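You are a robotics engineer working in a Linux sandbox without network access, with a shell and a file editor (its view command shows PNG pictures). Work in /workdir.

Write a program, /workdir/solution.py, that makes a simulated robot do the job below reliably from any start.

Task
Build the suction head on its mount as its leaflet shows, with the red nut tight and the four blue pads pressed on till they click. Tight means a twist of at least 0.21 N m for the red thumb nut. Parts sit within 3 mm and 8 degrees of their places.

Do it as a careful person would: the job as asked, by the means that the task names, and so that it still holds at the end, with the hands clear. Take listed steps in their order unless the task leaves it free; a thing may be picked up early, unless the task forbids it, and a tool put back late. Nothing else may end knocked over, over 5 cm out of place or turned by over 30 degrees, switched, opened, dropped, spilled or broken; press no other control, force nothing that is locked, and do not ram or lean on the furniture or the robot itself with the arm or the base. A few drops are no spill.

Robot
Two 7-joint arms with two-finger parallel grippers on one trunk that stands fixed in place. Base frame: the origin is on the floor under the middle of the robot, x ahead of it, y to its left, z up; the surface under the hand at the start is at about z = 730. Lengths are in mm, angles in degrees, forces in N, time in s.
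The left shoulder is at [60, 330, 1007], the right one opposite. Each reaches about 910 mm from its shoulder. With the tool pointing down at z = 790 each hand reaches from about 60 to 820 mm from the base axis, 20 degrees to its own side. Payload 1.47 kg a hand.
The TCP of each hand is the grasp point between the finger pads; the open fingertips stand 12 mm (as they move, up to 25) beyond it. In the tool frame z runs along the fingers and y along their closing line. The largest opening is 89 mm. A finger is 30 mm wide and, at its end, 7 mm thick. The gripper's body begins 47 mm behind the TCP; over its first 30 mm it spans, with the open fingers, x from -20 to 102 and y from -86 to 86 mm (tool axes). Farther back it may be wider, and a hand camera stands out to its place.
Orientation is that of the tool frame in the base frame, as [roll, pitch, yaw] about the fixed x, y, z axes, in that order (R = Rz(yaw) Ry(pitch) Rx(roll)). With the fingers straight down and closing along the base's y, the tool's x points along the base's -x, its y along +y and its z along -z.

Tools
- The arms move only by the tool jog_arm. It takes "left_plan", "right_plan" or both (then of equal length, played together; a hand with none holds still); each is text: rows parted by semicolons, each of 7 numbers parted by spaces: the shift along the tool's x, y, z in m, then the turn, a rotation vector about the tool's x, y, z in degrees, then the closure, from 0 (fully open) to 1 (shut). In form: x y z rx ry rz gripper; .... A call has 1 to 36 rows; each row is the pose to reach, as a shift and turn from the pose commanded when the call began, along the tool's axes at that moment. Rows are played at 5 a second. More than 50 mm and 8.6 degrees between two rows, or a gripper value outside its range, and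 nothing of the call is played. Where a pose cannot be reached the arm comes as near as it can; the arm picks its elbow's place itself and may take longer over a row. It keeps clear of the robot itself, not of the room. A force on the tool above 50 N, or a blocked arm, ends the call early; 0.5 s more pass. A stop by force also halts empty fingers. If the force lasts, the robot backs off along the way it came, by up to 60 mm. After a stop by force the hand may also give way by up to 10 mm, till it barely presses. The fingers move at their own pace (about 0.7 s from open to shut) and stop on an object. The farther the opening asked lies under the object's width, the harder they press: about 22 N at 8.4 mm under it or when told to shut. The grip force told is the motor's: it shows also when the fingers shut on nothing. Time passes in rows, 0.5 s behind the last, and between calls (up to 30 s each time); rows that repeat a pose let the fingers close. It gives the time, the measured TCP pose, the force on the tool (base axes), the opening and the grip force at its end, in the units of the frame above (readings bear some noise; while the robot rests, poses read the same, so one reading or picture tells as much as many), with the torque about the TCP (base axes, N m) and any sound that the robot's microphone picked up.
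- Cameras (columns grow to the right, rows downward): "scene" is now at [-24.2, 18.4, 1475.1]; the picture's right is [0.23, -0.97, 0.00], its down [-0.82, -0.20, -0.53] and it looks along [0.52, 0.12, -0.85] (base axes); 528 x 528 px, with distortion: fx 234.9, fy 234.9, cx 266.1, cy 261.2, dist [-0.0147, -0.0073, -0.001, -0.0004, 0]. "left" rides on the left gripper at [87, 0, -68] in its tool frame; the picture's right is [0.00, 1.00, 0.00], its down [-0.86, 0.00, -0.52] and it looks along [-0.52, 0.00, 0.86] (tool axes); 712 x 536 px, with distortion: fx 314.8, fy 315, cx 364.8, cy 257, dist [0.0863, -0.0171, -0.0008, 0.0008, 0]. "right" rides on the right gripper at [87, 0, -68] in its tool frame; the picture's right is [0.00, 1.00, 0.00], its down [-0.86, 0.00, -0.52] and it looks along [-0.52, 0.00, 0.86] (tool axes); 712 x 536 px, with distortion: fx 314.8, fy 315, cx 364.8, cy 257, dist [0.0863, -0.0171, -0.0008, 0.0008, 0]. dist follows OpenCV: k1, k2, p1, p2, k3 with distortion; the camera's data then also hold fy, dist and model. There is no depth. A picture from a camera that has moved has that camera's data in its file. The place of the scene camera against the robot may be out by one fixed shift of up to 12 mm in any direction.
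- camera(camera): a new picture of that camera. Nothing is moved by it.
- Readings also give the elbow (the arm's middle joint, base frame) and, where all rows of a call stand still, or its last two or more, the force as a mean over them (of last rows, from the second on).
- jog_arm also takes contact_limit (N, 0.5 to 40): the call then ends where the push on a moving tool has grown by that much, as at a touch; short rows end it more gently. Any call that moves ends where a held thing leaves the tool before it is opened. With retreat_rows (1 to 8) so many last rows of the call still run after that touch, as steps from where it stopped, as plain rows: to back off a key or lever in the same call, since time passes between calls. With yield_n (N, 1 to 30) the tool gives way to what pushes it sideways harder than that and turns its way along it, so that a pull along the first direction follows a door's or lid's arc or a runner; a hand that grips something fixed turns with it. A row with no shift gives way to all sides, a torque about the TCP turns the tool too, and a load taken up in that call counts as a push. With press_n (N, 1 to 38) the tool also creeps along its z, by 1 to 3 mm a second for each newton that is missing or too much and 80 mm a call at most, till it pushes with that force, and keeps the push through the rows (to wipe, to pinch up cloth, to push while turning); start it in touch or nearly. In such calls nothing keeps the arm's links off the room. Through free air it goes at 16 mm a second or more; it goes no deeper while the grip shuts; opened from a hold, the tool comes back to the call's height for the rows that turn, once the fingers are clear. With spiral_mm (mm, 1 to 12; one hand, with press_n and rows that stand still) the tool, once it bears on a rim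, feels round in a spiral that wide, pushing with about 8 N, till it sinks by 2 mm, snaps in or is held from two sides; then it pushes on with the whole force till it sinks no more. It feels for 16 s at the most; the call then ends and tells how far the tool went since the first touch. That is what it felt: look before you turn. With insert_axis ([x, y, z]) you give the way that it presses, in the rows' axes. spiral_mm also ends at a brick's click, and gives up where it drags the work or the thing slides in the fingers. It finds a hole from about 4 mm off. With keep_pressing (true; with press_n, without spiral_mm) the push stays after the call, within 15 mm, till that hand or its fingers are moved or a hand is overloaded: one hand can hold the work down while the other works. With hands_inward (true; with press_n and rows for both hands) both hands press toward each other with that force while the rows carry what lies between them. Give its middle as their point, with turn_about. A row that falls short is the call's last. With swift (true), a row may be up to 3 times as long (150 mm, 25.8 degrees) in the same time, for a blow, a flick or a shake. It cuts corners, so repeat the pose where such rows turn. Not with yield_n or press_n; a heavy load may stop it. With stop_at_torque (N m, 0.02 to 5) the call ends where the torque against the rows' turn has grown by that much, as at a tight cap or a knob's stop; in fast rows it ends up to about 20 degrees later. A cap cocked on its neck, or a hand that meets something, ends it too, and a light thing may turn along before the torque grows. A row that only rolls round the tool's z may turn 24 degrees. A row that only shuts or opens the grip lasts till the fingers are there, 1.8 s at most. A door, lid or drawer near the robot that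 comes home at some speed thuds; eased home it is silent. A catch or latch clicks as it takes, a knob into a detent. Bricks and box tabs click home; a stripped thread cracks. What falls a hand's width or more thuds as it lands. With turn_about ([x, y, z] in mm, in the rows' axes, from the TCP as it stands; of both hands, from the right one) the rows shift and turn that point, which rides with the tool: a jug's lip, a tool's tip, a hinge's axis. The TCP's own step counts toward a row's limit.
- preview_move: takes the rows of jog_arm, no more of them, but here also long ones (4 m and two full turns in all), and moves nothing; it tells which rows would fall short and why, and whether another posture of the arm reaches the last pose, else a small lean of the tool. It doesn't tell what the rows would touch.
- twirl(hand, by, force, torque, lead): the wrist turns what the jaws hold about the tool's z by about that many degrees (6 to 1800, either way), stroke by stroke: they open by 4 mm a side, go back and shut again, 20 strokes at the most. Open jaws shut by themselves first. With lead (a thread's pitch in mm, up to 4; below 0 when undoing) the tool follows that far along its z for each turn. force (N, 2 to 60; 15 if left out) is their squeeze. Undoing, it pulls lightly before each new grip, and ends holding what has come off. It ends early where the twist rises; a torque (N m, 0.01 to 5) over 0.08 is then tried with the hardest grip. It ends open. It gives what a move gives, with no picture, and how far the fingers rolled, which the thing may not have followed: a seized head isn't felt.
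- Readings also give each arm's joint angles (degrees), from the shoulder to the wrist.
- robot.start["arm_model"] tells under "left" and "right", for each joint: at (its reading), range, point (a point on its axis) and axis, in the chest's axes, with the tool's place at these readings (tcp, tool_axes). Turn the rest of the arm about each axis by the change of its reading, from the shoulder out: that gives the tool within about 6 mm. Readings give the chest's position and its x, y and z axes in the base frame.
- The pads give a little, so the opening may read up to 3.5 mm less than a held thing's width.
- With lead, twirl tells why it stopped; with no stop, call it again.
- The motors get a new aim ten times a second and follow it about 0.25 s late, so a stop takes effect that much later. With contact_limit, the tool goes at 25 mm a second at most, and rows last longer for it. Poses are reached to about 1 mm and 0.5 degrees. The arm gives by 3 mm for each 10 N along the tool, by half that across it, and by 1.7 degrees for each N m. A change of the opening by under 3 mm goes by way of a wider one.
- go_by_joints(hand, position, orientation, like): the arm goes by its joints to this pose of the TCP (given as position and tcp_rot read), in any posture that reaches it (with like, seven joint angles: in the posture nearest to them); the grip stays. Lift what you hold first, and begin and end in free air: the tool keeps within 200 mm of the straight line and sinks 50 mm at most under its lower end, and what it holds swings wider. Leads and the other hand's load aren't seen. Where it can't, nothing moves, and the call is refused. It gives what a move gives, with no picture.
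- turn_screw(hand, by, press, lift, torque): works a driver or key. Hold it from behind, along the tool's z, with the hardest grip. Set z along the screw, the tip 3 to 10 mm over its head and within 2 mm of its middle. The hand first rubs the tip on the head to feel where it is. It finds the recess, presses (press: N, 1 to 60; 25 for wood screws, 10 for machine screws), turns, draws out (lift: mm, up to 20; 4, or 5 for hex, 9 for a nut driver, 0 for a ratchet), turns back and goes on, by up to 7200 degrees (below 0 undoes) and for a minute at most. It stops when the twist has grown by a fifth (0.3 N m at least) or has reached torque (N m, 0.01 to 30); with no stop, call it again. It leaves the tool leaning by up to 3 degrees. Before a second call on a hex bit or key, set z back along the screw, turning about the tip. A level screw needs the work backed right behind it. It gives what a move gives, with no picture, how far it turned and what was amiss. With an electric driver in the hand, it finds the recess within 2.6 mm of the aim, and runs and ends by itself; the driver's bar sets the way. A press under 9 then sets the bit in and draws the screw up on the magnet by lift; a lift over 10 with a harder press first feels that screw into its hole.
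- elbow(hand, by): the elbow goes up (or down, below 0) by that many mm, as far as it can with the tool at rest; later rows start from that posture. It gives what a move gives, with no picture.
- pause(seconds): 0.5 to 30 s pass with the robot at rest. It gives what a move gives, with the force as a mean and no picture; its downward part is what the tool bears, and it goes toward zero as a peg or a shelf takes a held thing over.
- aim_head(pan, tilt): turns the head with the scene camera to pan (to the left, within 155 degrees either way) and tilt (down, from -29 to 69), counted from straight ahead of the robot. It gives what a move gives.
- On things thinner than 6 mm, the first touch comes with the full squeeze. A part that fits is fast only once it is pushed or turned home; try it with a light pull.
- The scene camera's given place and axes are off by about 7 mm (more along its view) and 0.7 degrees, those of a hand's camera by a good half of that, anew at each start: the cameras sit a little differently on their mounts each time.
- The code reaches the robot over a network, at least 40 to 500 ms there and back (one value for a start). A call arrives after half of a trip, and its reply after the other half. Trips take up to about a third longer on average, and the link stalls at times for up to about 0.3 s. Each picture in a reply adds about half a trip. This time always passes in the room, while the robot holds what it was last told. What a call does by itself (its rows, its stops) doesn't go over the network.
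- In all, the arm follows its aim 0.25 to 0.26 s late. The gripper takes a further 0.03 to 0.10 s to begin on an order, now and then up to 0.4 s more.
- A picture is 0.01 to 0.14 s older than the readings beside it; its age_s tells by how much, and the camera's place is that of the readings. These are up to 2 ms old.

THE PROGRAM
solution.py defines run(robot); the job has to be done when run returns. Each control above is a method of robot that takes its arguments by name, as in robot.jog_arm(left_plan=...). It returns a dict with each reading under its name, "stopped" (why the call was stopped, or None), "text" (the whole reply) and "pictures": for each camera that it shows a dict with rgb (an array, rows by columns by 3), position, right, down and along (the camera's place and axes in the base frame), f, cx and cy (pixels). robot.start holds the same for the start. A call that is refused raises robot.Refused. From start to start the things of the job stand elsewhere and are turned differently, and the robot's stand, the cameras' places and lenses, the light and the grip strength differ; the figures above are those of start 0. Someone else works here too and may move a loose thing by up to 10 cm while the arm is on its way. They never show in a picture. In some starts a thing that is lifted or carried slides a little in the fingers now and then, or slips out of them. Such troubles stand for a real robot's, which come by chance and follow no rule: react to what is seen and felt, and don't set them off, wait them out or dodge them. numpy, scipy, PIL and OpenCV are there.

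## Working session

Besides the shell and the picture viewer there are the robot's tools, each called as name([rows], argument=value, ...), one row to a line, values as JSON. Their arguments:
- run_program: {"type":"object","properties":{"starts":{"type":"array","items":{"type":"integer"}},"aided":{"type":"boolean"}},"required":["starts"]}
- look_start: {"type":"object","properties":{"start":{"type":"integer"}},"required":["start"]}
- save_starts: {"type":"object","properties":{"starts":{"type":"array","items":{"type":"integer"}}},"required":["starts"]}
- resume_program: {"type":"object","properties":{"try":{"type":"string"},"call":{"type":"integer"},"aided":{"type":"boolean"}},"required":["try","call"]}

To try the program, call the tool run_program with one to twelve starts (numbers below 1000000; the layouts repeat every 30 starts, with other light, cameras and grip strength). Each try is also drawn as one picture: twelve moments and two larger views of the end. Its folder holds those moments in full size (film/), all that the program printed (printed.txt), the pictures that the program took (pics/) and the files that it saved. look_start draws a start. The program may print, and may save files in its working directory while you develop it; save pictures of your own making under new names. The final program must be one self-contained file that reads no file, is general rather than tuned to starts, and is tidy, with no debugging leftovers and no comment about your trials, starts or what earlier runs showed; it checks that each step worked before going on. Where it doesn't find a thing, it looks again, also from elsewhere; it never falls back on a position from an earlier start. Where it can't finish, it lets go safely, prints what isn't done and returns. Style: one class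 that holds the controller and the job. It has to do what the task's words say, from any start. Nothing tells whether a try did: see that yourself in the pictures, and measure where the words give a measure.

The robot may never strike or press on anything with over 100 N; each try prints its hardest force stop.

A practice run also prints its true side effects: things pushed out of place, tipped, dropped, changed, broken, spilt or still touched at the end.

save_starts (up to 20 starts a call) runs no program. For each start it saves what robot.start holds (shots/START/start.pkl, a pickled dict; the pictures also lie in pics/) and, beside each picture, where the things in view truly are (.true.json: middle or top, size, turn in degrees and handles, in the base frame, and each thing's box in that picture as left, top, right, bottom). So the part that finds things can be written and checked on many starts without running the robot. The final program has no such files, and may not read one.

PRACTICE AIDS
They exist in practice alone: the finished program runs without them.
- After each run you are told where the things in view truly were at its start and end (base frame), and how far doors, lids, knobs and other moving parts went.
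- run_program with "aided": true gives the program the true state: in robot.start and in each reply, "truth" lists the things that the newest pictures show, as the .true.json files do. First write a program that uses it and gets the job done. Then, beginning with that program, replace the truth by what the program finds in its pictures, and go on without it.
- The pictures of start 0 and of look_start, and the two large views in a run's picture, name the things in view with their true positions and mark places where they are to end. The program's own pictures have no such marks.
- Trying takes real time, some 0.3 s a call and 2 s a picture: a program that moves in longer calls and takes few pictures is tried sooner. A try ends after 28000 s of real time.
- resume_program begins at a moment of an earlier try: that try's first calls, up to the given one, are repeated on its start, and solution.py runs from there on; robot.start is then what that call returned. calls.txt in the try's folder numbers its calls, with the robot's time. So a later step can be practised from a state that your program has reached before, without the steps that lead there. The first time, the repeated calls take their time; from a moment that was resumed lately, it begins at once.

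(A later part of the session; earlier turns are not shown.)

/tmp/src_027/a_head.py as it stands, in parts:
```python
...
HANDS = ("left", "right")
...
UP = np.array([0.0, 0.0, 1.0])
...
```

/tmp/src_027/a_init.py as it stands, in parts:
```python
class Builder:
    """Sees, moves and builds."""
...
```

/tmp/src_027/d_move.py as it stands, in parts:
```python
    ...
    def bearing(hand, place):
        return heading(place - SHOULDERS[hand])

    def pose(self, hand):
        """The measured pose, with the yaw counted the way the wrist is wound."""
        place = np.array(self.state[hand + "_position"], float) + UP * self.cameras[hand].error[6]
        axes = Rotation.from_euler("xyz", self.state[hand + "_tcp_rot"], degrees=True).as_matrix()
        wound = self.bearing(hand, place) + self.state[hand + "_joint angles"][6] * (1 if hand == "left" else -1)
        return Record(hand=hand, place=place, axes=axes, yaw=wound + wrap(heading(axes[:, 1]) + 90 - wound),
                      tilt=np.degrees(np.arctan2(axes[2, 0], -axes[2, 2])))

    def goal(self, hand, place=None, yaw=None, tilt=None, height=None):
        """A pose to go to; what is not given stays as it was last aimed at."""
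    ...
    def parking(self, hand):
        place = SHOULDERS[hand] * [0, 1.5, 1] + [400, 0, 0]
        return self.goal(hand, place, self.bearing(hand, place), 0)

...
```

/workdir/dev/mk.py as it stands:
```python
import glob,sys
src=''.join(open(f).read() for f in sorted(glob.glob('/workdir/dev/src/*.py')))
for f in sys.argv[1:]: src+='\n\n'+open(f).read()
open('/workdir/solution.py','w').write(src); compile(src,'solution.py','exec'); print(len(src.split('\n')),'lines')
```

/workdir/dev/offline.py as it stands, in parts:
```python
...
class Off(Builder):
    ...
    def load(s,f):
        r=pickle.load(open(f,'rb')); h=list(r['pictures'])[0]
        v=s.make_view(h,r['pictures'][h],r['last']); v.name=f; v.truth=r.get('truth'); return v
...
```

```bash
cd /workdir; awk '/^448 jog/{p=1} p' runs/028_start312/log.txt | grep -v '^   seen' | cut -c1-330 | head -60; python3 - <<'EOF'
import glob,pickle,numpy as np
np.set_printoptions(precision=0,suppress=True,linewidth=200)
for f in sorted(glob.glob('/workdir/runs/028_start312/v*.pkl')):
    d=pickle.load(open(f,'rb')); L=d['last']; n=int(f[-7:-4])
    if n>250 or n<14: print(n,*[f"{h[0]} {np.array(L[h+'_position'])} {np.array(L[h+'_tcp_rot'])} J {np.array(L[h+'_joint angles'])} E {np.array(L[h+'_elbow'])}" for h in ('left','right')])
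EOF
```

```text
448 jog r t1020.8 at [454.8, -181.5, 890.5] err [0.1 0.2 0.7] y15 t-1 j7 135.4 F [-0.3, 0.6, -0.9] w 51.2
449 jog r t1021.8 at [454.2, -181.1, 929.9] err [-0.6  0.4  0.1] y15 t-1 j7 137.6 F [-0.8, -0.3, -0.1] w 51.2
450 jog l t1025.1 at [319.4, 174.7, 1009.8] err [-0.6 -0.3 -0.2] y-0 t17 j7 -114.2 F [-1.0, -0.5, 0.0] w 88.7
450 jog r t1025.1 at [320.3, -175.8, 1008.3] err [ 0.3 -0.8 -1.5] y0 t17 j7 148.3 F [0.6, 0.3, 0.3] w 88.7
451 camera left
452 camera right
453 jog l t1028.0 at [461.2, 175.6, 1009.5] err [ 1.2  0.6 -0.5] y0 t17 j7 -153.8 F [-0.6, 0.0, 0.9] w 88.7
453 jog r t1028.0 at [460.4, -175.0, 1011.0] err [0.4 0.  1.2] y0 t17 j7 150.9 F [0.2, 0.5, 0.7] w 88.7
454 camera left
455 camera right
456 jog l t1030.7 at [599.8, 174.2, 1010.3] err [-0.2 -0.8  0.3] y0 t24 j7 -160.7 F [-0.1, -0.5, 0.3] w 88.7
456 jog r t1030.7 at [599.8, -175.2, 1009.1] err [-0.2 -0.2 -0.7] y-0 t24 j7 158.4 F [0.1, -0.8, -0.1] w 88.7
457 camera left
458 camera right
SURVEY mount [494.94 -21.9  729.9 ] yaw 90.1 lean 0.0 s0.98 (array([644.63, -27.23, 729.99]), np.float64(2.0), (np.float64(-175.0), np.float64(255.0))) 349
    pad [ 454.35 -181.69  730.  ] yaw -0.0 lean 0.0 s1.00 [([455.0, -181.0, 743.0], 90.0, 0)]
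STEP 10 pad t 1030.7
459 jog l t1039.3 at [504.9, 323.0, 1009.1] err [ 104.9 -172.     2.1] y26 t0 j7 -163.2 F [0.8, 1.0, -0.9] w 88.7 left hand out of reach, approached as far as the arm can: row 6 (row 6: joint 3, 5 at its end (1 is at the shoulder); short by 12.0 mm and 2.0 degrees
## t1039 step10 Setback: the left arm fell short of its goal
460 jog l t1042.9 at [319.7, 175.7, 1010.4] err [-0.3  0.7  0.4] y-0 t17 j7 -125.1 F [0.0, -0.3, 0.4] w 88.7
460 jog r t1042.9 at [319.9, -175.1, 1009.9] err [-0.1 -0.1  0.1] y0 t17 j7 149.1 F [-0.2, 0.0, 0.1] w 88.7
461 camera left
462 camera right
463 jog l t1045.5 at [458.9, 174.8, 1009.9] err [-1.1 -0.2 -0.1] y0 t17 j7 -153.9 F [0.7, 0.4, 0.2] w 88.7
463 jog r t1045.5 at [460.7, -174.7, 1010.3] err [0.7 0.3 0.5] y0 t17 j7 152.1 F [0.9, 0.1, 0.3] w 88.7
464 camera left
465 camera right
466 jog l t1048.0 at [600.3, 174.1, 1010.3] err [ 0.3 -0.9  0.3] y0 t24 j7 -160.0 F [1.0, -0.4, -0.3] w 88.7
466 jog r t1048.0 at [600.0, -175.4, 1009.7] err [ 0.  -0.4 -0.1] y-0 t24 j7 158.3 F [0.2, -0.3, 0.1] w 88.7
467 camera left
468 camera right
SURVEY mount [494.94 -21.9  729.9 ] yaw 90.1 lean 0.0 s0.98 (array([644.63, -27.23, 729.99]), np.float64(2.0), (np.float64(-175.0), np.float64(255.0))) 350
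    pad [ 454.84 -181.71  730.  ] yaw -0.0 lean 0.0 s1.00 [([455.0, -181.0, 743.0], 90.0, 0)]
STEP 10 pad t 1048.0
469 jog l t1056.3 at [507.0, 324.6, 1007.7] err [ 107.  -170.4    0.7] y26 t0 j7 -163.6 F [-0.2, -0.4, 0.2] w 88.7 left hand out of reach, approached as far as the arm can: row 6 (row 6: joint 3, 5 at its end (1 is at the shoulder); short by 13.0 mm and 2.0 degrees
## t1056 step10 Setback: the left arm fell short of its goal
470 jog l t1059.2 at [318.8, 173.9, 1011.3] err [-1.2 -1.1  1.3] y-0 t17 j7 -124.0 F [-0.5, -0.3, -0.4] w 88.7
470 jog r t1059.2 at [318.8, -175.9, 1010.2] err [-1.2 -0.9  0.4] y0 t17 j7 149.5 F [0.4, 0.3, 0.6] w 88.7
471 camera left
472 camera right
473 jog l t1061.8 at [460.5, 175.6, 1010.7] err [0.5 0.6 0.7] y0 t17 j7 -153.5 F [0.4, -0.5, -0.4] w 88.7
473 jog r t1061.8 at [460.6, -176.7, 1008.8] err [ 0.6 -1.7 -1. ] y0 t17 j7 152.1 F [-0.2, 0.4, 0.0] w 88.7
474 camera left
475 camera right
476 jog l t1064.4 at [600.2, 174.4, 1009.4] err [ 0.2 -0.6 -0.6] y0 t24 j7 -160.2 F [0.1, -0.6, -0.8] w 88.7
476 jog r t1064.4 at [599.7, -174.5, 1009.5] err [-0.3  0.5 -0.3] y-0 t24 j7 158.9 F [-0.2, 0.0, 0.5] w 88.7
477 camera left
478 camera right
SURVEY mount [494.94 -21.9  729.9 ] yaw 90.1 lean 0.0 s0.98 (array([644.63, -27.23, 729.99]), np.float64(2.0), (np.float64(-175.0), np.float64(255.0))) 349
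    pad [ 454.49 -181.75  730.  ] yaw -0.0 lean 0.0 s0.99 [([455.0, -181.0, 743.0], 90.0, 0)]
STEP 10 pad t 1064.4
479 jog l t1072.5 at [503.8, 323.8, 1007.7] err [ 103.8 -171.2    0.7] y26 t0 j7 -163.3 F [-0.5, 0.7, 0.0] w 88.7 left hand out of reach, approached as far as the arm can: row 6 (row 6: joint 3, 5 at its end (1 is at the shoulder); short by 12.0 mm and 2.0 degrees
## t1072 step10 Setback: the left arm fell short of its goal
480 jog l t1075.4 at [321.9, 174.8, 1010.7] err [ 1.9 -0.2  0.7] y-0 t17 j7 -126.6 F [-0.7, -0.5, -0.5] w 88.7
480 jog r t1075.4 at [320.4, -175.3, 1009.1] err [ 0.4 -0.3 -0.7] y0 t17 j7 150.3 F [-0.2, -0.3, 0.9] w 88.7
481 camera left
482 camera right
483 jog l t1077.9 at [460.4, 174.8, 1010.8] err [ 0.4 -0.2  0.8] y0 t17 j7 -153.6 F [0.2, 0.2, -0.4] w 88.7
483 jog r t1077.9 at [459.6, -174.8, 1010.6] err [-0.4  0.2  0.8] y0 t17 j7 152.3 F [-0.1, -0.5, -0.2] w 88.7
484 camera left
2 l [ 320.  175. 1010.] [180. -17.  -0.] J [  6. -53.  24. 153.  14.  62.  19.] E [-148.  332. 1222.] r [ 320. -176. 1010.] [-180.  -17.   -0.] J [-115.   51.  160.  151.  -31.   69.   59.] E [ -11. -516. 1227.]
3 l [ 320.  175. 1010.] [180. -17.  -0.] J [  6. -53.  24. 153.  14.  62.  19.] E [-148.  332. 1222.] r [ 320. -176. 1010.] [-180.  -17.   -0.] J [-115.   51.  160.  151.  -31.   69.   59.] E [ -11. -516. 1227.]
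5 l [ 460.  176. 1010.] [-180.  -17.    0.] J [ -6. -23.  27. 135.   6.  50.  18.] E [ -12.  299. 1294.] r [ 460. -175. 1010.] [180. -17.   0.] J [-110.   27.  141.  134.  -31.   57.   46.] E [  55. -434. 1286.]
6 l [ 460.  176. 1010.] [-180.  -17.    0.] J [ -6. -23.  27. 135.   6.  50.  18.] E [ -12.  299. 1294.] r [ 460. -175. 1010.] [180. -17.   0.] J [-110.   27.  141.  134.  -31.   57.   46.] E [  55. -434. 1286.]
8 l [ 600.  175. 1010.] [180. -24.  -0.] J [-12.   1.  30. 117. -12.  40.  26.] E [ 116.  314. 1299.] r [ 600. -174. 1010.] [-180.  -24.    0.] J [-102.   -2.  120.  117.   -9.   39.   24.] E [ 112. -306. 1299.]
9 l [ 600.  175. 1010.] [180. -24.  -0.] J [-12.   1.  30. 117. -12.  40.  26.] E [ 116.  314. 1299.] r [ 600. -174. 1010.] [-180.  -24.    0.] J [-102.   -2.  120.  117.   -9.   39.   24.] E [ 112. -306. 1299.]
12 l [488. -32. 875.] [ 180.    0. -154.] J [  2.  30.  45. 102. -25.  59. -97.] E [ 240.  288. 1243.] r [ 399. -494. 1007.] [-180.    0.  -26.] J [-135.   40.  124.  128.  -33.   80.   30.] E [ -26. -479. 1251.]
259 l [ 320.  175. 1010.] [180. -17.  -0.] J [ 24. -49.  11. 153.  -0.  61.  32.] E [-113.  394. 1240.] r [ 320. -175. 1010.] [180. -17.  -0.] J [ 16. -50.  17. 152.   5.  62.  27.] E [-128. -368. 1233.]
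260 l [ 320.  175. 1010.] [180. -17.  -0.] J [ 24. -49.  11. 153.  -0.  61.  32.] E [-113.  394. 1240.] r [ 320. -175. 1010.] [180. -17.  -0.] J [ 16. -50.  17. 152.   5.  62.  27.] E [-128. -368. 1233.]
262 l [ 461.  175. 1010.] [-180.  -17.   -0.] J [ 16. -21.   7. 136.  -5.  50.  26.] E [   8.  339. 1300.] r [ 461. -176. 1010.] [180. -17.  -0.] J [  8. -21.  15. 135.  -2.  50.  23.] E [  -2. -322. 1298.]
263 l [ 461.  175. 1010.] [-180.  -17.   -0.] J [ 16. -21.   7. 136.  -5.  50.  26.] E [   8.  339. 1300.] r [ 461. -176. 1010.] [180. -17.  -0.] J [  8. -21.  15. 135.  -2.  50.  23.] E [  -2. -322. 1298.]
265 l [ 600.  176. 1010.] [180. -24.   0.] J [ 12.   1.   6. 116. -11.  40.  26.] E [ 114.  312. 1300.] r [ 601. -174. 1010.] [-180.  -24.    0.] J [  3.   1.  15. 117. -12.  40.  26.] E [ 118. -315. 1300.]
266 l [ 600.  176. 1010.] [180. -24.   0.] J [ 12.   1.   6. 116. -11.  40.  26.] E [ 114.  312. 1300.] r [ 601. -174. 1010.] [-180.  -24.    0.] J [  3.   1.  15. 117. -12.  40.  26.] E [ 118. -315. 1300.]
269 l [ 300. -280.  887.] [-180.   -0.  -70.] J [ 52.  44.  27.  71. -20.  69.   8.] E [ 188.  128. 1186.] r [ 399. -495. 1007.] [180.   0. -26.] J [-14. -20. -10. 130.  -4.  70.   4.] E [  11. -329. 1298.]
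281 l [ 319.  173. 1010.] [-180.  -17.    0.] J [ 14. -51.  19. 153.   7.  61.  26.] E [-136.  362. 1231.] r [ 320. -176. 1009.] [180. -17.  -0.] J [ 10. -52.  22. 153.  11.  62.  23.] E [-140. -348. 1224.]
282 l [ 319.  173. 1010.] [-180.  -17.    0.] J [ 14. -51.  19. 153.   7.  61.  26.] E [-136.  362. 1231.] r [ 320. -176. 1009.] [180. -17.  -0.] J [ 10. -52.  22. 153.  11.  62.  23.] E [-140. -348. 1224.]
284 l [ 461.  176. 1010.] [180. -17.   0.] J [  5. -22.  17. 135.   0.  50.  22.] E [   1.  321. 1297.] r [ 461. -174. 1010.] [-180.  -17.   -0.] J [ -0. -22.  22. 135.   3.  50.  20.] E [  -5. -311. 1300.]
285 l [ 461.  176. 1010.] [180. -17.   0.] J [  5. -22.  17. 135.   0.  50.  22.] E [   1.  321. 1297.] r [ 461. -174. 1010.] [-180.  -17.   -0.] J [ -0. -22.  22. 135.   3.  50.  20.] E [  -5. -311. 1300.]
287 l [ 598.  174. 1009.] [180. -24.   0.] J [  0.   0.  18. 118. -11.  39.  25.] E [ 114.  314. 1300.] r [ 600. -174. 1010.] [180. -24.   0.] J [ -5.   1.  24. 117. -12.  40.  26.] E [ 114. -316. 1300.]
288 l [ 598.  174. 1009.] [180. -24.   0.] J [  0.   0.  18. 118. -11.  39.  25.] E [ 114.  314. 1300.] r [ 600. -174. 1010.] [180. -24.   0.] J [ -5.   1.  24. 117. -12.  40.  26.] E [ 114. -316. 1300.]
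291 l [ 402.  496. 1009.] [-180.    0.   26.] J [-17. -19.  -8. 129.  -3.  70.   2.] E [  16.  324. 1301.] r [ 424. -234.  890.] [-180.    0.    0.] J [ -4. -12.  19. 143.   5.  49.  10.] E [  45. -312. 1306.]
299 l [ 402.  496. 1009.] [-180.    0.   26.] J [-17. -19.  -8. 129.  -3.  70.   2.] E [  16.  324. 1301.] r [ 451. -233.  890.] [180.  30.  -0.] J [ -6.  17.  18. 109.   1.  84.  13.] E [ 193. -326. 1273.]
308 l [ 402.  496. 1009.] [-180.    0.   26.] J [-17. -19.  -8. 129.  -3.  70.   2.] E [  16.  324. 1301.] r [ 501. -182.  891.] [180.   0.  -0.] J [-16.   6.  35. 125.  -4.  51.  22.] E [ 136. -323. 1293.]
316 l [ 402.  496. 1009.] [-180.    0.   26.] J [-17. -19.  -8. 129.  -3.  70.   2.] E [  16.  324. 1301.] r [ 507. -187.  890.] [180.  -0.  -8.] J [-14.   6.  32. 124.  -4.  51.  29.] E [ 141. -323. 1295.]
325 l [ 402.  496. 1009.] [-180.    0.   26.] J [-17. -19.  -8. 129.  -3.  70.   2.] E [  16.  324. 1301.] r [ 500. -181.  889.] [-180.    0.   20.] J [-120.  -55.  104.   90. -126.  -78.  138.] E [ 228. -140. 1163.]
335 l [ 320.  175. 1010.] [-180.  -17.   -0.] J [  8. -52.  23. 153.  12.  62.  21.] E [-141.  340. 1226.] r [ 320. -175. 1009.] [-180.  -17.   -0.] J [ -57.  -53.   51.  131. -135.  -73.  159.] E [ -23. -130. 1208.]
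336 l [ 320.  175. 1010.] [-180.  -17.   -0.] J [  8. -52.  23. 153.  12.  62.  21.] E [-141.  340. 1226.] r [ 320. -175. 1009.] [-180.  -17.   -0.] J [ -57.  -53.   51.  131. -135.  -73.  159.] E [ -23. -130. 1208.]
338 l [ 459.  175. 1010.] [180. -17.   0.] J [ -3. -23.  25. 136.   4.  50.  19.] E [ -10.  304. 1296.] r [ 460. -175. 1010.] [-180.  -17.   -0.] J [ -90.  -43.   78.  105. -132.  -70.  160.] E [ 110. -139. 1230.]
339 l [ 459.  175. 1010.] [180. -17.   0.] J [ -3. -23.  25. 136.   4.  50.  19.] E [ -10.  304. 1296.] r [ 460. -175. 1010.] [-180.  -17.   -0.] J [ -90.  -43.   78.  105. -132.  -70.  160.] E [ 110. -139. 1230.]
341 l [ 601.  175. 1010.] [180. -24.   0.] J [ -9.   1.  27. 117. -12.  40.  26.] E [ 118.  315. 1299.] r [ 600. -175. 1010.] [180. -24.   0.] J [-122.  -52.   95.   75. -122.  -72.  163.] E [ 229. -158. 1188.]
342 l [ 601.  175. 1010.] [180. -24.   0.] J [ -9.   1.  27. 117. -12.  40.  26.] E [ 118.  315. 1299.] r [ 600. -175. 1010.] [180. -24.   0.] J [-122.  -52.   95.   75. -122.  -72.  163.] E [ 229. -158. 1188.]
345 l [ 435. -124.  890.] [ 180.    0. -121.] J [ 17.  34.  42.  93. -25.  63. -55.] E [ 235.  240. 1229.] r [ 400. -495. 1006.] [-180.   -0.  -26.] J [-146.  -37.   89.  101. -142.  -82.  142.] E [ 233. -274. 1244.]
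352 l [ 430. -131.  890.] [-180.    0. -122.] J [ 19.  34.  41.  92. -24.  63. -55.] E [ 237.  235. 1228.] r [ 400. -495. 1006.] [-180.   -0.  -26.] J [-146.  -37.   89.  101. -142.  -82.  142.] E [ 233. -274. 1244.]
362 l [ 402.  497. 1005.] [-180.    0.   26.] J [  96.  -28. -101.   99.  152.  -77. -153.] E [ 128.  466. 1260.] r [ 455. -182.  890.] [-180.   -0.   24.] J [-112.  -45.  106.  103. -134.  -70.  136.] E [ 185. -147. 1204.]
371 l [ 402.  497. 1005.] [-180.    0.   26.] J [  96.  -28. -101.   99.  152.  -77. -153.] E [ 128.  466. 1260.] r [495. -22. 918.] [-180.    0.   56.] J [-122.  -61.  115.   55. -128.  -89.  134.] E [ 241. -128. 1128.]
380 l [ 402.  497. 1005.] [-180.    0.   26.] J [  96.  -28. -100.   99.  152.  -77. -153.] E [ 130.  470. 1260.] r [496. -21. 919.] [-180.    0.   55.] J [-123.  -62.  114.   54. -126.  -89.  135.] E [ 245. -127. 1124.]
382 l [ 402.  497. 1005.] [-180.    0.   26.] J [  96.  -28. -100.   99.  152.  -77. -153.] E [ 130.  468. 1261.] r [ 506. -265.  890.] [180.  -0. -29.] J [-126.  -57.  100.   95. -123.  -79.  174.] E [ 249. -160. 1161.]
390 l [ 402.  497. 1005.] [-180.    0.   26.] J [  96.  -28. -100.   99.  152.  -77. -153.] E [ 127.  470. 1264.] r [ 512. -269.  889.] [180.  -0. -29.] J [-128.  -57.  101.   93. -124.  -79.  174.] E [ 255. -166. 1161.]
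399 l [ 402.  497. 1005.] [-180.    0.   26.] J [  96.  -28. -100.   99.  152.  -77. -153.] E [ 127.  470. 1264.] r [ 485. -227.  890.] [180.   0.  10.] J [-119.  -56.   98.   99. -123.  -78.  137.] E [ 225. -139. 1163.]
407 l [ 402.  497. 1005.] [-180.    0.   26.] J [  96.  -28. -100.   99.  152.  -77. -153.] E [ 130.  466. 1260.] r [496. -22. 921.] [-180.    0.   25.] J [-120.  -67.  102.   55. -115.  -94.  161.] E [ 241. -119. 1108.]
409 l [ 402.  497. 1005.] [-180.    0.   26.] J [  96.  -28. -100.   99.  152.  -77. -153.] E [ 130.  466. 1260.] r [527. -21. 902.] [-180.   -0.   25.] J [-136.  -72.  113.   28. -118.  -95.  173.] E [ 299. -166. 1077.]
420 l [ 320.  175. 1010.] [-180.  -17.   -0.] J [  79.  -19.  -28.  127.  154.  -62. -118.] E [  74.  386. 1297.] r [ 320. -176. 1009.] [-180.  -17.    0.] J [ -55.  -51.   51.  130. -137.  -72.  160.] E [ -26. -137. 1217.]
421 l [ 320.  175. 1010.] [-180.  -17.   -0.] J [  79.  -19.  -28.  127.  154.  -62. -118.] E [  74.  386. 1297.] r [ 320. -176. 1009.] [-180.  -17.    0.] J [ -55.  -51.   51.  130. -137.  -72.  160.] E [ -26. -137. 1217.]
423 l [ 460.  176. 1009.] [180. -17.   0.] J [  47.    7.  -23.  101.  176.  -57. -154.] E [ 134.  282. 1291.] r [ 460. -174. 1011.] [-180.  -17.    0.] J [ -90.  -41.   79.  105. -134.  -69.  162.] E [ 108. -144. 1235.]
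424 l [ 460.  176. 1009.] [180. -17.   0.] J [  47.    7.  -23.  101.  176.  -57. -154.] E [ 134.  282. 1291.] r [ 460. -174. 1011.] [-180.  -17.    0.] J [ -90.  -41.   79.  105. -134.  -69.  162.] E [ 108. -144. 1235.]
426 l [ 600.  175. 1011.] [-180.  -24.   -0.] J [  18.   29.    3.   70.  168.  -59. -155.] E [ 236.  268. 1240.] r [ 598. -175. 1009.] [180. -24.   0.] J [-121.  -50.   97.   76. -124.  -71.  163.] E [ 221. -164. 1194.]
427 l [ 600.  175. 1011.] [-180.  -24.   -0.] J [  18.   29.    3.   70.  168.  -59. -155.] E [ 236.  268. 1240.] r [ 598. -175. 1009.] [180. -24.   0.] J [-121.  -50.   97.   76. -124.  -71.  163.] E [ 221. -164. 1194.]
430 l [ 400.  494. 1007.] [-180.    0.   26.] J [ -79.   21.   69.   99.  160.  -75. -160.] E [ 133.  440. 1275.] r [ 501. -197.  891.] [180.  -0.  20.] J [-122.  -51.  108.   91. -130.  -75.  139.] E [ 227. -154. 1179.]
440 l [ 399.  495. 1007.] [-180.    0.   26.] J [ -79.   21.   69.   99.  160.  -75. -160.] E [ 133.  440. 1275.] r [496. -63. 914.] [-180.   -0.   -3.] J [-115.  -70.   92.   72. -109.  -95.  175.] E [ 226. -105. 1108.]
451 l [ 319.  175. 1010.] [-180.  -17.    0.] J [ -94.   21.  147.  128.  152.  -63. -114.] E [  84.  396. 1293.] r [ 320. -176. 1008.] [180. -17.   0.] J [ -66.  -64.   50.  133. -127.  -82.  148.] E [  -2.  -86. 1166.]
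452 l [ 319.  175. 1010.] [-180.  -17.    0.] J [ -94.   21.  147.  128.  152.  -63. -114.] E [  84.  396. 1293.] r [ 320. -176. 1008.] [180. -17.   0.] J [ -66.  -64.   50.  133. -127.  -82.  148.] E [  -2.  -86. 1166.]
454 l [ 461.  176. 1010.] [180. -17.   0.] J [-135.   -7.  158.  100.  175.  -58. -154.] E [ 134.  282. 1291.] r [ 460. -175. 1011.] [-180.  -17.    0.] J [ -94.  -55.   71.  107. -121.  -80.  151.] E [ 123. -103. 1189.]
455 l [ 461.  176. 1010.] [180. -17.   0.] J [-135.   -7.  158.  100.  175.  -58. -154.] E [ 134.  282. 1291.] r [ 460. -175. 1011.] [-180.  -17.    0.] J [ -94.  -55.   71.  107. -121.  -80.  151.] E [ 123. -103. 1189.]
457 l [ 600.  174. 1010.] [180. -24.  -0.] J [-155.  -29.  171.   70.  176.  -59. -161.] E [ 231.  258. 1238.] r [ 600. -175. 1009.] [180. -24.  -0.] J [-121.  -60.   85.   77. -110.  -79.  158.] E [ 233. -142. 1159.]
458 l [ 600.  174. 1010.] [180. -24.  -0.] J [-155.  -29.  171.   70.  176.  -59. -161.] E [ 231.  258. 1238.] r [ 600. -175. 1009.] [180. -24.  -0.] J [-121.  -60.   85.   77. -110.  -79.  158.] E [ 233. -142. 1159.]
461 l [ 320.  176. 1010.] [-180.  -17.    0.] J [-118.   17.  164.  126.  160.  -60. -125.] E [  57.  371. 1303.] r [ 320. -175. 1010.] [-180.  -17.    0.] J [ -66.  -63.   50.  132. -128.  -82.  149.] E [  -1.  -89. 1170.]
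462 l [ 320.  176. 1010.] [-180.  -17.    0.] J [-118.   17.  164.  126.  160.  -60. -125.] E [  57.  371. 1303.] r [ 320. -175. 1010.] [-180.  -17.    0.] J [ -66.  -63.   50.  132. -128.  -82.  149.] E [  -1.  -89. 1170.]
464 l [ 459.  175. 1010.] [-180.  -17.    0.] J [-130.   -7.  154.  100.  176.  -58. -154.] E [ 130.  282. 1292.] r [ 461. -175. 1010.] [180. -17.  -0.] J [ -94.  -54.   72.  106. -122.  -79.  152.] E [ 126. -106. 1194.]
465 l [ 459.  175. 1010.] [-180.  -17.    0.] J [-130.   -7.  154.  100.  176.  -58. -154.] E [ 130.  282. 1292.] r [ 461. -175. 1010.] [180. -17.  -0.] J [ -94.  -54.   72.  106. -122.  -79.  152.] E [ 126. -106. 1194.]
467 l [ 600.  174. 1010.] [-180.  -24.    0.] J [-154.  -29.  171.   70.  176.  -58. -160.] E [ 232.  256. 1239.] r [ 600. -175. 1010.] [-180.  -24.   -0.] J [-121.  -59.   85.   77. -111.  -78.  158.] E [ 232. -142. 1161.]
468 l [ 600.  174. 1010.] [-180.  -24.    0.] J [-154.  -29.  171.   70.  176.  -58. -160.] E [ 232.  256. 1239.] r [ 600. -175. 1010.] [-180.  -24.   -0.] J [-121.  -59.   85.   77. -111.  -78.  158.] E [ 232. -142. 1161.]
471 l [ 319.  174. 1011.] [180. -16.   0.] J [-114.   17.  161.  126.  160.  -60. -124.] E [  59.  371. 1300.] r [ 319. -176. 1010.] [180. -17.   0.] J [ -65.  -62.   50.  132. -128.  -81.  150.] E [  -5.  -92. 1172.]
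472 l [ 319.  174. 1011.] [180. -16.   0.] J [-114.   17.  161.  126.  160.  -60. -124.] E [  59.  371. 1300.] r [ 319. -176. 1010.] [180. -17.   0.] J [ -65.  -62.   50.  132. -128.  -81.  150.] E [  -5.  -92. 1172.]
474 l [ 460.  176. 1011.] [-180.  -17.   -0.] J [-130.   -7.  154.  101.  175.  -57. -154.] E [ 130.  283. 1290.] r [ 461. -177. 1009.] [-180.  -17.   -0.] J [ -94.  -53.   72.  107. -122.  -78.  152.] E [ 126. -106. 1194.]
475 l [ 460.  176. 1011.] [-180.  -17.   -0.] J [-130.   -7.  154.  101.  175.  -57. -154.] E [ 130.  283. 1290.] r [ 461. -177. 1009.] [-180.  -17.   -0.] J [ -94.  -53.   72.  107. -122.  -78.  152.] E [ 126. -106. 1194.]
477 l [ 600.  174. 1009.] [-180.  -24.    0.] J [-154.  -29.  171.   70.  176.  -59. -160.] E [ 232.  254. 1237.] r [ 600. -174. 1010.] [180. -24.   0.] J [-121.  -59.   86.   76. -112.  -79.  159.] E [ 233. -145. 1165.]
478 l [ 600.  174. 1009.] [-180.  -24.    0.] J [-154.  -29.  171.   70.  176.  -59. -160.] E [ 232.  254. 1237.] r [ 600. -174. 1010.] [180. -24.   0.] J [-121.  -59.   86.   76. -112.  -79.  159.] E [ 233. -145. 1165.]
481 l [ 322.  175. 1011.] [180. -17.   0.] J [-120.   17.  165.  126.  162.  -60. -127.] E [  54.  366. 1302.] r [ 320. -175. 1009.] [-180.  -17.    0.] J [ -64.  -62.   50.  132. -128.  -80.  150.] E [  -8.  -95. 1174.]
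482 l [ 322.  175. 1011.] [180. -17.   0.] J [-120.   17.  165.  126.  162.  -60. -127.] E [  54.  366. 1302.] r [ 320. -175. 1009.] [-180.  -17.    0.] J [ -64.  -62.   50.  132. -128.  -80.  150.] E [  -8.  -95. 1174.]
484 l [ 460.  175. 1011.] [180. -17.   0.] J [-132.   -7.  156.  100.  175.  -58. -154.] E [ 132.  281. 1291.] r [ 460. -175. 1011.] [180. -17.   0.] J [ -93.  -53.   73.  106. -123.  -78.  152.] E [ 126. -108. 1198.]
485 l [ 460.  175. 1011.] [180. -17.   0.] J [-132.   -7.  156.  100.  175.  -58. -154.] E [ 132.  281. 1291.] r [ 460. -175. 1011.] [180. -17.   0.] J [ -93.  -53.   73.  106. -123.  -78.  152.] E [ 126. -108. 1198.]
487 l [ 599.  175. 1010.] [-180.  -24.   -0.] J [-154.  -29.  170.   70.  176.  -59. -160.] E [ 232.  256. 1239.] r [ 600. -176. 1008.] [-180.  -24.   -0.] J [-121.  -58.   86.   76. -112.  -78.  159.] E [ 233. -144. 1165.]
488 l [ 599.  175. 1010.] [-180.  -24.   -0.] J [-154.  -29.  170.   70.  176.  -59. -160.] E [ 232.  256. 1239.] r [ 600. -176. 1008.] [-180.  -24.   -0.] J [-121.  -58.   86.   76. -112.  -78.  159.] E [ 233. -144. 1165.]
491 l [ 320.  176. 1009.] [180. -17.   0.] J [-118.   17.  164.  126.  161.  -60. -126.] E [  55.  369. 1301.] r [ 320. -176. 1010.] [-180.  -17.    0.] J [ -64.  -61.   50.  132. -129.  -80.  150.] E [ -10.  -96. 1178.]
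492 l [ 320.  176. 1009.] [180. -17.   0.] J [-118.   17.  164.  126.  161.  -60. -126.] E [  55.  369. 1301.] r [ 320. -176. 1010.] [-180.  -17.    0.] J [ -64.  -61.   50.  132. -129.  -80.  150.] E [ -10.  -96. 1178.]
494 l [ 460.  174. 1010.] [-180.  -17.    0.] J [-126.   -8.  148.  100.  176.  -58. -155.] E [ 131.  277. 1291.] r [ 460. -175. 1010.] [180. -17.  -0.] J [ -93.  -52.   73.  106. -123.  -78.  153.] E [ 126. -110. 1197.]
495 l [ 460.  174. 1010.] [-180.  -17.    0.] J [-126.   -8.  148.  100.  176.  -58. -155.] E [ 131.  277. 1291.] r [ 460. -175. 1010.] [180. -17.  -0.] J [ -93.  -52.   73.  106. -123.  -78.  153.] E [ 126. -110. 1197.]
497 l [ 600.  174. 1011.] [-180.  -24.   -0.] J [-154.  -29.  171.   70.  176.  -59. -160.] E [ 233.  258. 1238.] r [ 599. -175. 1011.] [-180.  -24.   -0.] J [-121.  -58.   87.   77. -112.  -77.  159.] E [ 232. -145. 1170.]
498 l [ 600.  174. 1011.] [-180.  -24.   -0.] J [-154.  -29.  171.   70.  176.  -59. -160.] E [ 233.  258. 1238.] r [ 599. -175. 1011.] [-180.  -24.   -0.] J [-121.  -58.   87.   77. -112.  -77.  159.] E [ 232. -145. 1170.]
501 l [ 322.  175. 1008.] [180. -17.   0.] J [-119.   17.  165.  126.  161.  -59. -126.] E [  51.  369. 1301.] r [ 321. -177. 1008.] [-180.  -17.    0.] J [ -63.  -60.   51.  132. -129.  -79.  151.] E [  -9.  -98. 1180.]
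502 l [ 322.  175. 1008.] [180. -17.   0.] J [-119.   17.  165.  126.  161.  -59. -126.] E [  51.  369. 1301.] r [ 321. -177. 1008.] [-180.  -17.    0.] J [ -63.  -60.   51.  132. -129.  -79.  151.] E [  -9.  -98. 1180.]
504 l [ 459.  175. 1010.] [-180.  -17.   -0.] J [-130.   -7.  154.  101.  175.  -57. -154.] E [ 130.  284. 1292.] r [ 460. -174. 1010.] [180. -17.   0.] J [ -93.  -52.   74.  106. -124.  -77.  153.] E [ 120. -114. 1200.]
505 l [ 459.  175. 1010.] [-180.  -17.   -0.] J [-130.   -7.  154.  101.  175.  -57. -154.] E [ 130.  284. 1292.] r [ 460. -174. 1010.] [180. -17.   0.] J [ -93.  -52.   74.  106. -124.  -77.  153.] E [ 120. -114. 1200.]
507 l [ 600.  176. 1011.] [180. -24.   0.] J [-155.  -29.  171.   70.  176.  -59. -160.] E [ 234.  261. 1242.] r [ 600. -175. 1010.] [180. -24.   0.] J [-121.  -57.   87.   76. -113.  -77.  159.] E [ 230. -147. 1169.]
508 l [ 600.  176. 1011.] [180. -24.   0.] J [-155.  -29.  171.   70.  176.  -59. -160.] E [ 234.  261. 1242.] r [ 600. -175. 1010.] [180. -24.   0.] J [-121.  -57.   87.   76. -113.  -77.  159.] E [ 230. -147. 1169.]
511 l [ 322.  174. 1011.] [-180.  -17.    0.] J [-118.   16.  164.  126.  160.  -60. -125.] E [  58.  368. 1305.] r [ 319. -175. 1010.] [180. -17.   0.] J [ -62.  -60.   51.  132. -130.  -79.  153.] E [ -14.  -99. 1181.]
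512 l [ 322.  174. 1011.] [-180.  -17.    0.] J [-118.   16.  164.  126.  160.  -60. -125.] E [  58.  368. 1305.] r [ 319. -175. 1010.] [180. -17.   0.] J [ -62.  -60.   51.  132. -130.  -79.  153.] E [ -14.  -99. 1181.]
514 l [ 460.  175. 1010.] [180. -17.  -0.] J [-131.   -7.  154.  101.  175.  -57. -154.] E [ 132.  282. 1292.] r [ 460. -175. 1010.] [-180.  -17.   -0.] J [ -93.  -50.   74.  106. -125.  -76.  154.] E [ 117. -116. 1202.]
515 l [ 460.  175. 1010.] [180. -17.  -0.] J [-131.   -7.  154.  101.  175.  -57. -154.] E [ 132.  282. 1292.] r [ 460. -175. 1010.] [-180.  -17.   -0.] J [ -93.  -50.   74.  106. -125.  -76.  154.] E [ 117. -116. 1202.]
517 l [ 600.  175. 1010.] [180. -24.   0.] J [-155.  -29.  171.   70.  176.  -59. -160.] E [ 235.  255. 1239.] r [ 600. -175. 1009.] [180. -24.   0.] J [-121.  -57.   88.   76. -114.  -77.  159.] E [ 233. -150. 1168.]
518 l [ 600.  175. 1010.] [180. -24.   0.] J [-155.  -29.  171.   70.  176.  -59. -160.] E [ 235.  255. 1239.] r [ 600. -175. 1009.] [180. -24.   0.] J [-121.  -57.   88.   76. -114.  -77.  159.] E [ 233. -150. 1168.]
```

```bash
cd /workdir; python3 - <<'EOF'
import pickle,glob,pprint
f=sorted(glob.glob('shots/*/start.pkl'))[0]; d=pickle.load(open(f,'rb')); pprint.pprint(d['arm_model'],width=200)
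EOF
cat dev/feas.py | head -40; grep -h 'out of reach' runs/02[2-8]*/log.txt | sed 's/.*approached as far as the arm can://' | sed 's/[0-9.]* mm and [0-9.]* degrees//g; s/row [0-9]*//g' | cut -c1-90 | sort | uniq -c | sort -rn | head -20
```

```text
{'left': {'at': [-41.18, -9.83, 21.84, 122.24, 3.95, 66.94, 158.81],
          'axis': [[0.0, 0.0, -1.0], [-0.6585, 0.7526, 0.0], [0.1284, 0.1124, -0.9853], [-0.3354, 0.9399, 0.0635], [-0.8579, -0.3326, 0.3917], [-0.3615, 0.9324, 0.0001], [0.0001, 0.0, 1.0]],
          'point': [[60.0, 330.0, 0.0], [60.0, 330.0, 0.0], [22.4, 297.1, 288.7], [71.4, 314.0, 297.0], [395.4, 433.9, 234.0], [395.4, 433.9, 234.0], [466.2, 461.3, 137.0]],
          'range': [[-175.0, 175.0], [-116.0, 118.0], [-175.0, 175.0], [-3.0, 181.0], [-175.0, 175.0], [-95.0, 178.0], [-175.0, 175.0]],
          'slides': [False, False, False, False, False, False, False],
          'tcp': [466.2, 461.4, -12.8],
          'tool_axes': [[-1.0, 0.0, 0.0001], [0.0, 1.0, 0.0], [-0.0001, 0.0, -1.0]]},
 'right': {'at': [24.98, 5.97, 13.55, 99.37, -1.56, 74.78, -141.08],
           'axis': [[0.0, 0.0, 1.0], [-0.4223, 0.9065, 0.0], [0.0943, 0.0439, 0.9946], [-0.6217, 0.7829, 0.0244], [0.7518, 0.6052, -0.2617], [-0.6275, 0.7786, -0.0019], [0.0019, -0.0009, -1.0]],
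           'point': [[60.0, -330.0, 0.0], [60.0, -330.0, 0.0], [87.6, -317.1, 291.4], [128.4, -284.5, 286.1], [403.0, -66.1, 271.3], [403.0, -66.1, 271.3], [462.3, -18.5, 174.3]],
           'range': [[-175.0, 175.0], [-116.0, 118.0], [-175.0, 175.0], [-3.0, 181.0], [-175.0, 175.0], [-95.0, 178.0], [-175.0, 175.0]],
           'slides': [False, False, False, False, False, False, False],
           'tcp': [462.6, -18.6, 24.5],
           'tool_axes': [[-1.0, 0.001, -0.0019], [0.001, 1.0, -0.0009], [0.0019, -0.0009, -1.0]]}}
exec(open('/workdir/dev/kin.py').read().split('for i in map(int')[0])
kind=sys.argv[1]; npad=int(sys.argv[2])
for i in map(int,sys.argv[3:]):
    k=Kin(i); k.survey(); k.parts=[]; k.built=[]
    for s in range(6 if kind=='nut' else 7+npad): k.built.append(k.seated(s))
    print('layout',i,k.M,'foot',k.leaflet.foot[0].round()); t=time.time()
    for r in (58,66,74,82,92,105):
        row=[]
        for a in range(0,360,15):
            p=Record(kind=kind,place=k.mount.place+turn('z',a)[:,0]*r,axes=np.eye(3))
            c=k.columns([])
            if (np.hypot(*(c[:,:2]-p.place[:2]).T)-c[:,2]).min()<13: row.append('    '); continue
            g=k.plan_grasp(p,k.built,False)
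            row.append(f'{g.tilt:3.0f}{g.hand[0]}' if g else '  ? ' if k.plan_grasp(p,k.built,False,margin=-5) else '  X ')
        print(f'{r:4d}',''.join(row))
    print(round(time.time()-t),'s')
     14   (: joint 1, 7 at its end (1 is at the shoulder); short by )
      8   (: joint 3, 5 at its end (1 is at the shoulder); short by 
      2   (: the arm would meet the robot's body; short by )
      2   (: the arm is stretched; short by )
      1   (: joint 6, 7 at its end (1 is at the shoulder); short by 20.0 mm and 3.0 degree
      1   (: joint 6, 7 at its end (1 is at the shoulder); short by 
      1   (: joint 1, 7 at its end (1 is at the shoulder); short by 2.0 mm and 7.0 degree
      1   (: joint 1, 3, 5 at its end (1 is at the shoulder); short by 9.0 mm and 2.0 degre
      1   (: joint 1, 3, 5 at its end (1 is at the shoulder); short by 7.0 mm and 2.0 degre
```

```bash
cd /workdir; cat > dev/t_unwind.py <<'EOF'
def run(robot):
    np.set_printoptions(precision=0,suppress=True,linewidth=200)
    b=Builder.__new__(Builder); b.robot=robot; b.state=robot.start
    b.cameras={h:Record(error=np.zeros(7)) for h in HANDS}; b.aims={h:b.pose(h) for h in HANDS}; b.openings={h:89 for h in HANDS}; b.held=None; b.clicked=False; b.blocked=[]
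    for h in HANDS:
        print(h,b.state[h+'_position'],b.state[h+'_joint angles'])
        for place in (np.array(b.state[h+'_position']),b.parking(h).place,b.parking(h).place+UP*80,b.parking(h).place+[100,0,100]):
            g=b.goal(h,place,b.bearing(h,place),0)
            t=b.state['t']
            try:
                b.state=robot.go_by_joints(hand=h,position=[float(x) for x in place],orientation=[float(x) for x in Rotation.from_matrix(g.axes).as_euler('xyz',degrees=True)],like=[-15,-20,-10,130,-4,70,3])
                print(place,'OK',b.state['t']-t,b.state[h+'_position'],b.state[h+'_joint angles'],b.state['stopped'],[l for l in b.state['text'].split('\n') if not l.startswith(('left_','right_','chest','head','t:'))]); break
            except robot.Refused as e: print(place,'refused',e)
EOF
python3 dev/mk.py dev/t_unwind.py; sed -n '448,460p' runs/028_start312/calls.txt
```

```text
1392 lines
448 1020.8 s jog_arm
449 1021.8 s jog_arm
450 1025.1 s jog_arm
451 1025.4 s camera
452 1025.6 s camera
453 1028.0 s jog_arm
454 1028.2 s camera
455 1028.5 s camera
456 1030.7 s jog_arm
457 1030.8 s camera
458 1031.1 s camera
459 1039.3 s jog_arm
460 1042.9 s jog_arm
```

resume_program(try="028_start312", call=450)

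```text
start 312: the program ran to its end; ended at 1035 s after 2 calls; force stops 0; side effects: none; picture: runs/029_start312/film.png
truly, at the start (base frame, mm): black coupling middle [554.0, 140.0, 773.0], turned 92.0 degrees; orange seal middle [383.0, 204.0, 748.0], turned -87.0 degrees; orange seal middle [387.0, 114.0, 748.0], turned -87.0 degrees; white filter middle [468.0, 168.0, 745.0], turned 58.0 degrees; green filter sleeve middle [364.0, 25.0, 745.0], turned -80.0 degrees; silver cross middle [574.0, -297.0, 741.0], turned 83.0 degrees; red thumb nut middle [543.0, 9.0, 737.0], turned 44.0 degrees; blue suction pad middle [302.0, -281.0, 743.0], turned 93.0 degrees; blue suction pad middle [510.0, -158.0, 743.0], turned -111.0 degrees; blue suction pad middle [587.0, -139.0, 743.0], turned -25.0 degrees; blue suction pad middle [441.0, -175.0, 743.0], turned -94.0 degrees; pad board middle [360.0, -157.0, 737.0], turned -90.0 degrees; seal board middle [385.0, 159.0, 741.0], turned -87.0 degrees; slide table middle [540.0, -447.0, 748.0], turned -93.0 degrees; white scale bar middle [430.0, -442.0, 737.0], turned -88.0 degrees; yellow limit sensor middle [350.0, -400.0, 743.0], turned -84.0 degrees
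truly, at the end (base frame, mm): black coupling middle [495.0, -22.0, 785.0], turned 91.0 degrees; orange seal middle [495.0, -22.0, 799.0], turned -103.0 degrees; orange seal middle [495.0, -21.0, 764.0], turned -101.0 degrees; white filter middle [495.0, -22.0, 782.0], turned 44.0 degrees; green filter sleeve middle [495.0, -22.0, 782.0], turned -51.0 degrees; silver cross middle [494.0, -21.0, 813.0], turned 90.0 degrees; red thumb nut middle [495.0, -22.0, 821.0], turned -23.0 degrees; blue suction pad middle [455.0, -181.0, 743.0], turned 90.0 degrees; blue suction pad middle [494.0, 33.0, 827.0], turned -110.0 degrees; blue suction pad middle [440.0, -21.0, 827.0], turned -54.0 degrees; blue suction pad middle [494.0, -75.0, 827.0], turned 25.0 degrees; pad board middle [360.0, -157.0, 737.0], turned -90.0 degrees; seal board middle [385.0, 160.0, 741.0], turned -87.0 degrees; dock sign middle [335.0, 390.0, 757.0], turned -90.0 degrees; black thumb nut middle [410.0, 352.0, 737.0], turned 90.0 degrees; yellow limit sensor middle [350.0, -400.0, 743.0], turned -84.0 degrees
left [319.5, 174.5, 1009.5] [-93.5, 21.0, 146.8, 127.5, 151.5, -62.9, -114.2]
[ 320.  174. 1010.] OK 4.5 [319.6, 174.6, 1009.5] [11.5, -36.2, 15.2, 140.8, 9.5, 74.7, -9.7] None []
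right [320.5, -175.4, 1008.5] [-66.2, -63.6, 50.3, 132.6, -127.2, -82.2, 148.3]
[ 320. -175. 1008.] OK 5.0 [319.9, -175.5, 1008.3] [11.6, -36.5, 15.3, 141.2, 9.2, 74.3, -9.0] None []
```

```bash
cd /workdir; ls runs/029_start312/film; ls runs | tail -3; diff -rq dev/src /tmp/src_027 && echo same; python3 - <<'EOF'
import glob,pickle,numpy as np,collections
# how often the posture is odd, over the logged runs
for r in sorted(glob.glob('/workdir/runs/02[2-8]*')):
    fs=sorted(glob.glob(r+'/v*.pkl'))
    if not fs: continue
    J=np.array([[pickle.load(open(f,'rb'))['last'][h+'_joint angles'] for h in ('left','right')] for f in fs[::2]])
    print(r[-12:],'minj6',J[:,:,5].min(0).round(),'flipped',(J[:,:,5]<0).sum(0),'max|j1|',abs(J[:,:,0]).max(0).round(),'max|j3|',abs(J[:,:,2]).max(0).round(),'max|j5|',abs(J[:,:,4]).max(0).round(),'first',J[0,:,0].round(),J[0,:,2].round())
EOF
```

```text
00_0s.png
01_48s.png
02_94s.png
03_121s.png
04_154s.png
05_199s.png
06_281s.png
07_350s.png
08_526s.png
09_650s.png
10_890s.png
11_1035s.png
028_start321
028_start322
029_start312
same
022_start181 minj6 [39. 40.] flipped [0 0] max|j1| [102.  88.] max|j3| [ 64. 124.] max|j5| [49. 46.] first [31. 16.] [ 5. 17.]
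022_start182 minj6 [-76.  40.] flipped [3 0] max|j1| [ 96. 133.] max|j3| [100. 123.] max|j5| [153.  54.] first [29.  2.] [ 7. 28.]
022_start183 minj6 [40. 40.] flipped [0 0] max|j1| [ 41. 133.] max|j3| [ 60. 124.] max|j5| [50. 53.] first [-1.  1.] [30. 28.]
022_start184 minj6 [36. 40.] flipped [0 0] max|j1| [ 44. 137.] max|j3| [ 44. 160.] max|j5| [43. 52.] first [-1.  2.] [30. 27.]
022_start187 minj6 [40. 40.] flipped [0 0] max|j1| [ 54. 132.] max|j3| [ 20. 124.] max|j5| [48. 54.] first [20.  1.] [14. 28.]
022_start188 minj6 [39. 40.] flipped [0 0] max|j1| [76. 30.] max|j3| [58. 31.] max|j5| [40. 49.] first [45. 24.] [-6. 11.]
022_start190 minj6 [41. 36.] flipped [0 0] max|j1| [173.  43.] max|j3| [120.  48.] max|j5| [53. 48.] first [41. 31.] [-2.  5.]
022_start195 minj6 [40. 37.] flipped [0 0] max|j1| [33. 44.] max|j3| [51. 43.] max|j5| [41. 44.] first [-1. 31.] [30.  5.]
022_start196 minj6 [38. 40.] flipped [0 0] max|j1| [ 95. 137.] max|j3| [ 67. 125.] max|j5| [51. 53.] first [42. -1.] [-4. 30.]
022_start197 minj6 [40. 39.] flipped [0 0] max|j1| [ 57. 150.] max|j3| [ 42. 161.] max|j5| [21. 53.] first [  15. -115.] [ 18. 160.]
022_start203 minj6 [39. 35.] flipped [0 0] max|j1| [122.  48.] max|j3| [160.  62.] max|j5| [50. 48.] first [-115.   28.] [160.   8.]
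022_start209 minj6 [40. 40.] flipped [0 0] max|j1| [ 45. 137.] max|j3| [ 42. 125.] max|j5| [47. 50.] first [13.  6.] [19. 25.]
024_start214 minj6 [38. 40.] flipped [0 0] max|j1| [ 51. 136.] max|j3| [ 34. 153.] max|j5| [42. 55.] first [5. 1.] [26. 28.]
024_start220 minj6 [39. 38.] flipped [0 0] max|j1| [ 96. 136.] max|j3| [ 58. 161.] max|j5| [34. 80.] first [24.  3.] [11. 27.]
024_start226 minj6 [40. 39.] flipped [0 0] max|j1| [ 57. 141.] max|j3| [ 52. 161.] max|j5| [32. 50.] first [8. 5.] [23. 25.]
024_start227 minj6 [40. 31.] flipped [0 0] max|j1| [55. 96.] max|j3| [ 40. 126.] max|j5| [21. 51.] first [ 9. 15.] [22. 18.]
024_start233 minj6 [38. 33.] flipped [0 0] max|j1| [ 91. 146.] max|j3| [ 58. 150.] max|j5| [45. 53.] first [29. 10.] [ 7. 22.]
024_start238 minj6 [37. 37.] flipped [0 0] max|j1| [102. 160.] max|j3| [108. 140.] max|j5| [56. 50.] first [ 9. 24.] [22. 11.]
025_start240 minj6 [35. 39.] flipped [0 0] max|j1| [ 40. 136.] max|j3| [ 54. 161.] max|j5| [100.  54.] first [13.  2.] [20. 28.]
025_start258 minj6 [39. 39.] flipped [0 0] max|j1| [61. 53.] max|j3| [52. 41.] max|j5| [29. 48.] first [23. 44.] [12. -5.]
025_start260 minj6 [ 38. -78.] flipped [0 1] max|j1| [105. 151.] max|j3| [126. 161.] max|j5| [ 50. 150.] first [-3.  3.] [31. 27.]
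025_start261 minj6 [39. 34.] flipped [0 0] max|j1| [135. 113.] max|j3| [161. 117.] max|j5| [61. 78.] first [-116.   27.] [161.   8.]
025_start264 minj6 [14. 38.] flipped [0 0] max|j1| [124. 137.] max|j3| [161. 161.] max|j5| [104.  57.] first [-1. -4.] [30. 32.]
025_start265 minj6 [39. 35.] flipped [0 0] max|j1| [ 53. 130.] max|j3| [ 48. 127.] max|j5| [31. 46.] first [ 8. 28.] [24.  8.]
026_start240 minj6 [40. 39.] flipped [0 0] max|j1| [ 31. 138.] max|j3| [ 31. 161.] max|j5| [49. 55.] first [13.  2.] [20. 28.]
026_start258 minj6 [40. 40.] flipped [0 0] max|j1| [ 94. 105.] max|j3| [ 50. 154.] max|j5| [29. 48.] first [24. 44.] [11. -5.]
026_start264 minj6 [ 6. 39.] flipped [0 0] max|j1| [ 60. 136.] max|j3| [ 42. 160.] max|j5| [120.  57.] first [-1. -4.] [30. 32.]
026_start267 minj6 [37. 37.] flipped [0 0] max|j1| [128. 141.] max|j3| [160. 160.] max|j5| [77. 64.] first [4. 8.] [26. 24.]
026_start271 minj6 [39. 39.] flipped [0 0] max|j1| [111. 142.] max|j3| [111. 160.] max|j5| [59. 55.] first [24. 10.] [11. 22.]
026_start276 minj6 [40. 36.] flipped [0 0] max|j1| [129. 127.] max|j3| [133. 164.] max|j5| [79. 60.] first [-1. 32.] [30.  4.]
026_start282 minj6 [26. 21.] flipped [0 0] max|j1| [157. 147.] max|j3| [139. 160.] max|j5| [67. 50.] first [36. 28.] [1. 8.]
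026_start289 minj6 [39. 38.] flipped [0 0] max|j1| [56. 42.] max|j3| [49. 53.] max|j5| [33. 48.] first [24. 28.] [11.  8.]
028_start302 minj6 [40. 40.] flipped [0 0] max|j1| [ 92. 136.] max|j3| [ 69. 160.] max|j5| [49. 54.] first [-1.  2.] [29. 28.]
028_start312 minj6 [-77. -94.] flipped [29 33] max|j1| [155. 146.] max|j3| [171. 160.] max|j5| [176. 142.] first [   6. -115.] [ 24. 160.]
028_start313 minj6 [36. 40.] flipped [0 0] max|j1| [83. 41.] max|j3| [44. 39.] max|j5| [40. 29.] first [25. 32.] [10.  5.]
028_start314 minj6 [37. 40.] flipped [0 0] max|j1| [ 57. 135.] max|j3| [ 23. 161.] max|j5| [42. 59.] first [14. -8.] [19. 34.]
028_start315 minj6 [40. 41.] flipped [0 0] max|j1| [ 38. 115.] max|j3| [ 38. 127.] max|j5| [30. 62.] first [ 9. -5.] [23. 32.]
028_start316 minj6 [39. 40.] flipped [0 0] max|j1| [ 52. 139.] max|j3| [ 36. 143.] max|j5| [35. 49.] first [5. 3.] [26. 27.]
028_start317 minj6 [40. 38.] flipped [0 0] max|j1| [54. 44.] max|j3| [39. 55.] max|j5| [17. 50.] first [16. 28.] [17.  8.]
028_start318 minj6 [39. 40.] flipped [0 0] max|j1| [64. 44.] max|j3| [45. 56.] max|j5| [20. 49.] first [17. 29.] [17.  6.]
028_start319 minj6 [40. 37.] flipped [0 0] max|j1| [68. 45.] max|j3| [51. 45.] max|j5| [27. 49.] first [26. 26.] [10.  9.]
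028_start320 minj6 [40. 39.] flipped [0 0] max|j1| [ 64. 136.] max|j3| [ 35. 146.] max|j5| [46. 57.] first [20.  2.] [14. 28.]
028_start321 minj6 [39. 36.] flipped [0 0] max|j1| [85. 43.] max|j3| [54. 49.] max|j5| [32. 47.] first [26. 31.] [9. 6.]
028_start322 minj6 [29. 40.] flipped [0 0] max|j1| [67. 51.] max|j3| [41. 70.] max|j5| [47. 36.] first [21. 41.] [13. -2.]
```

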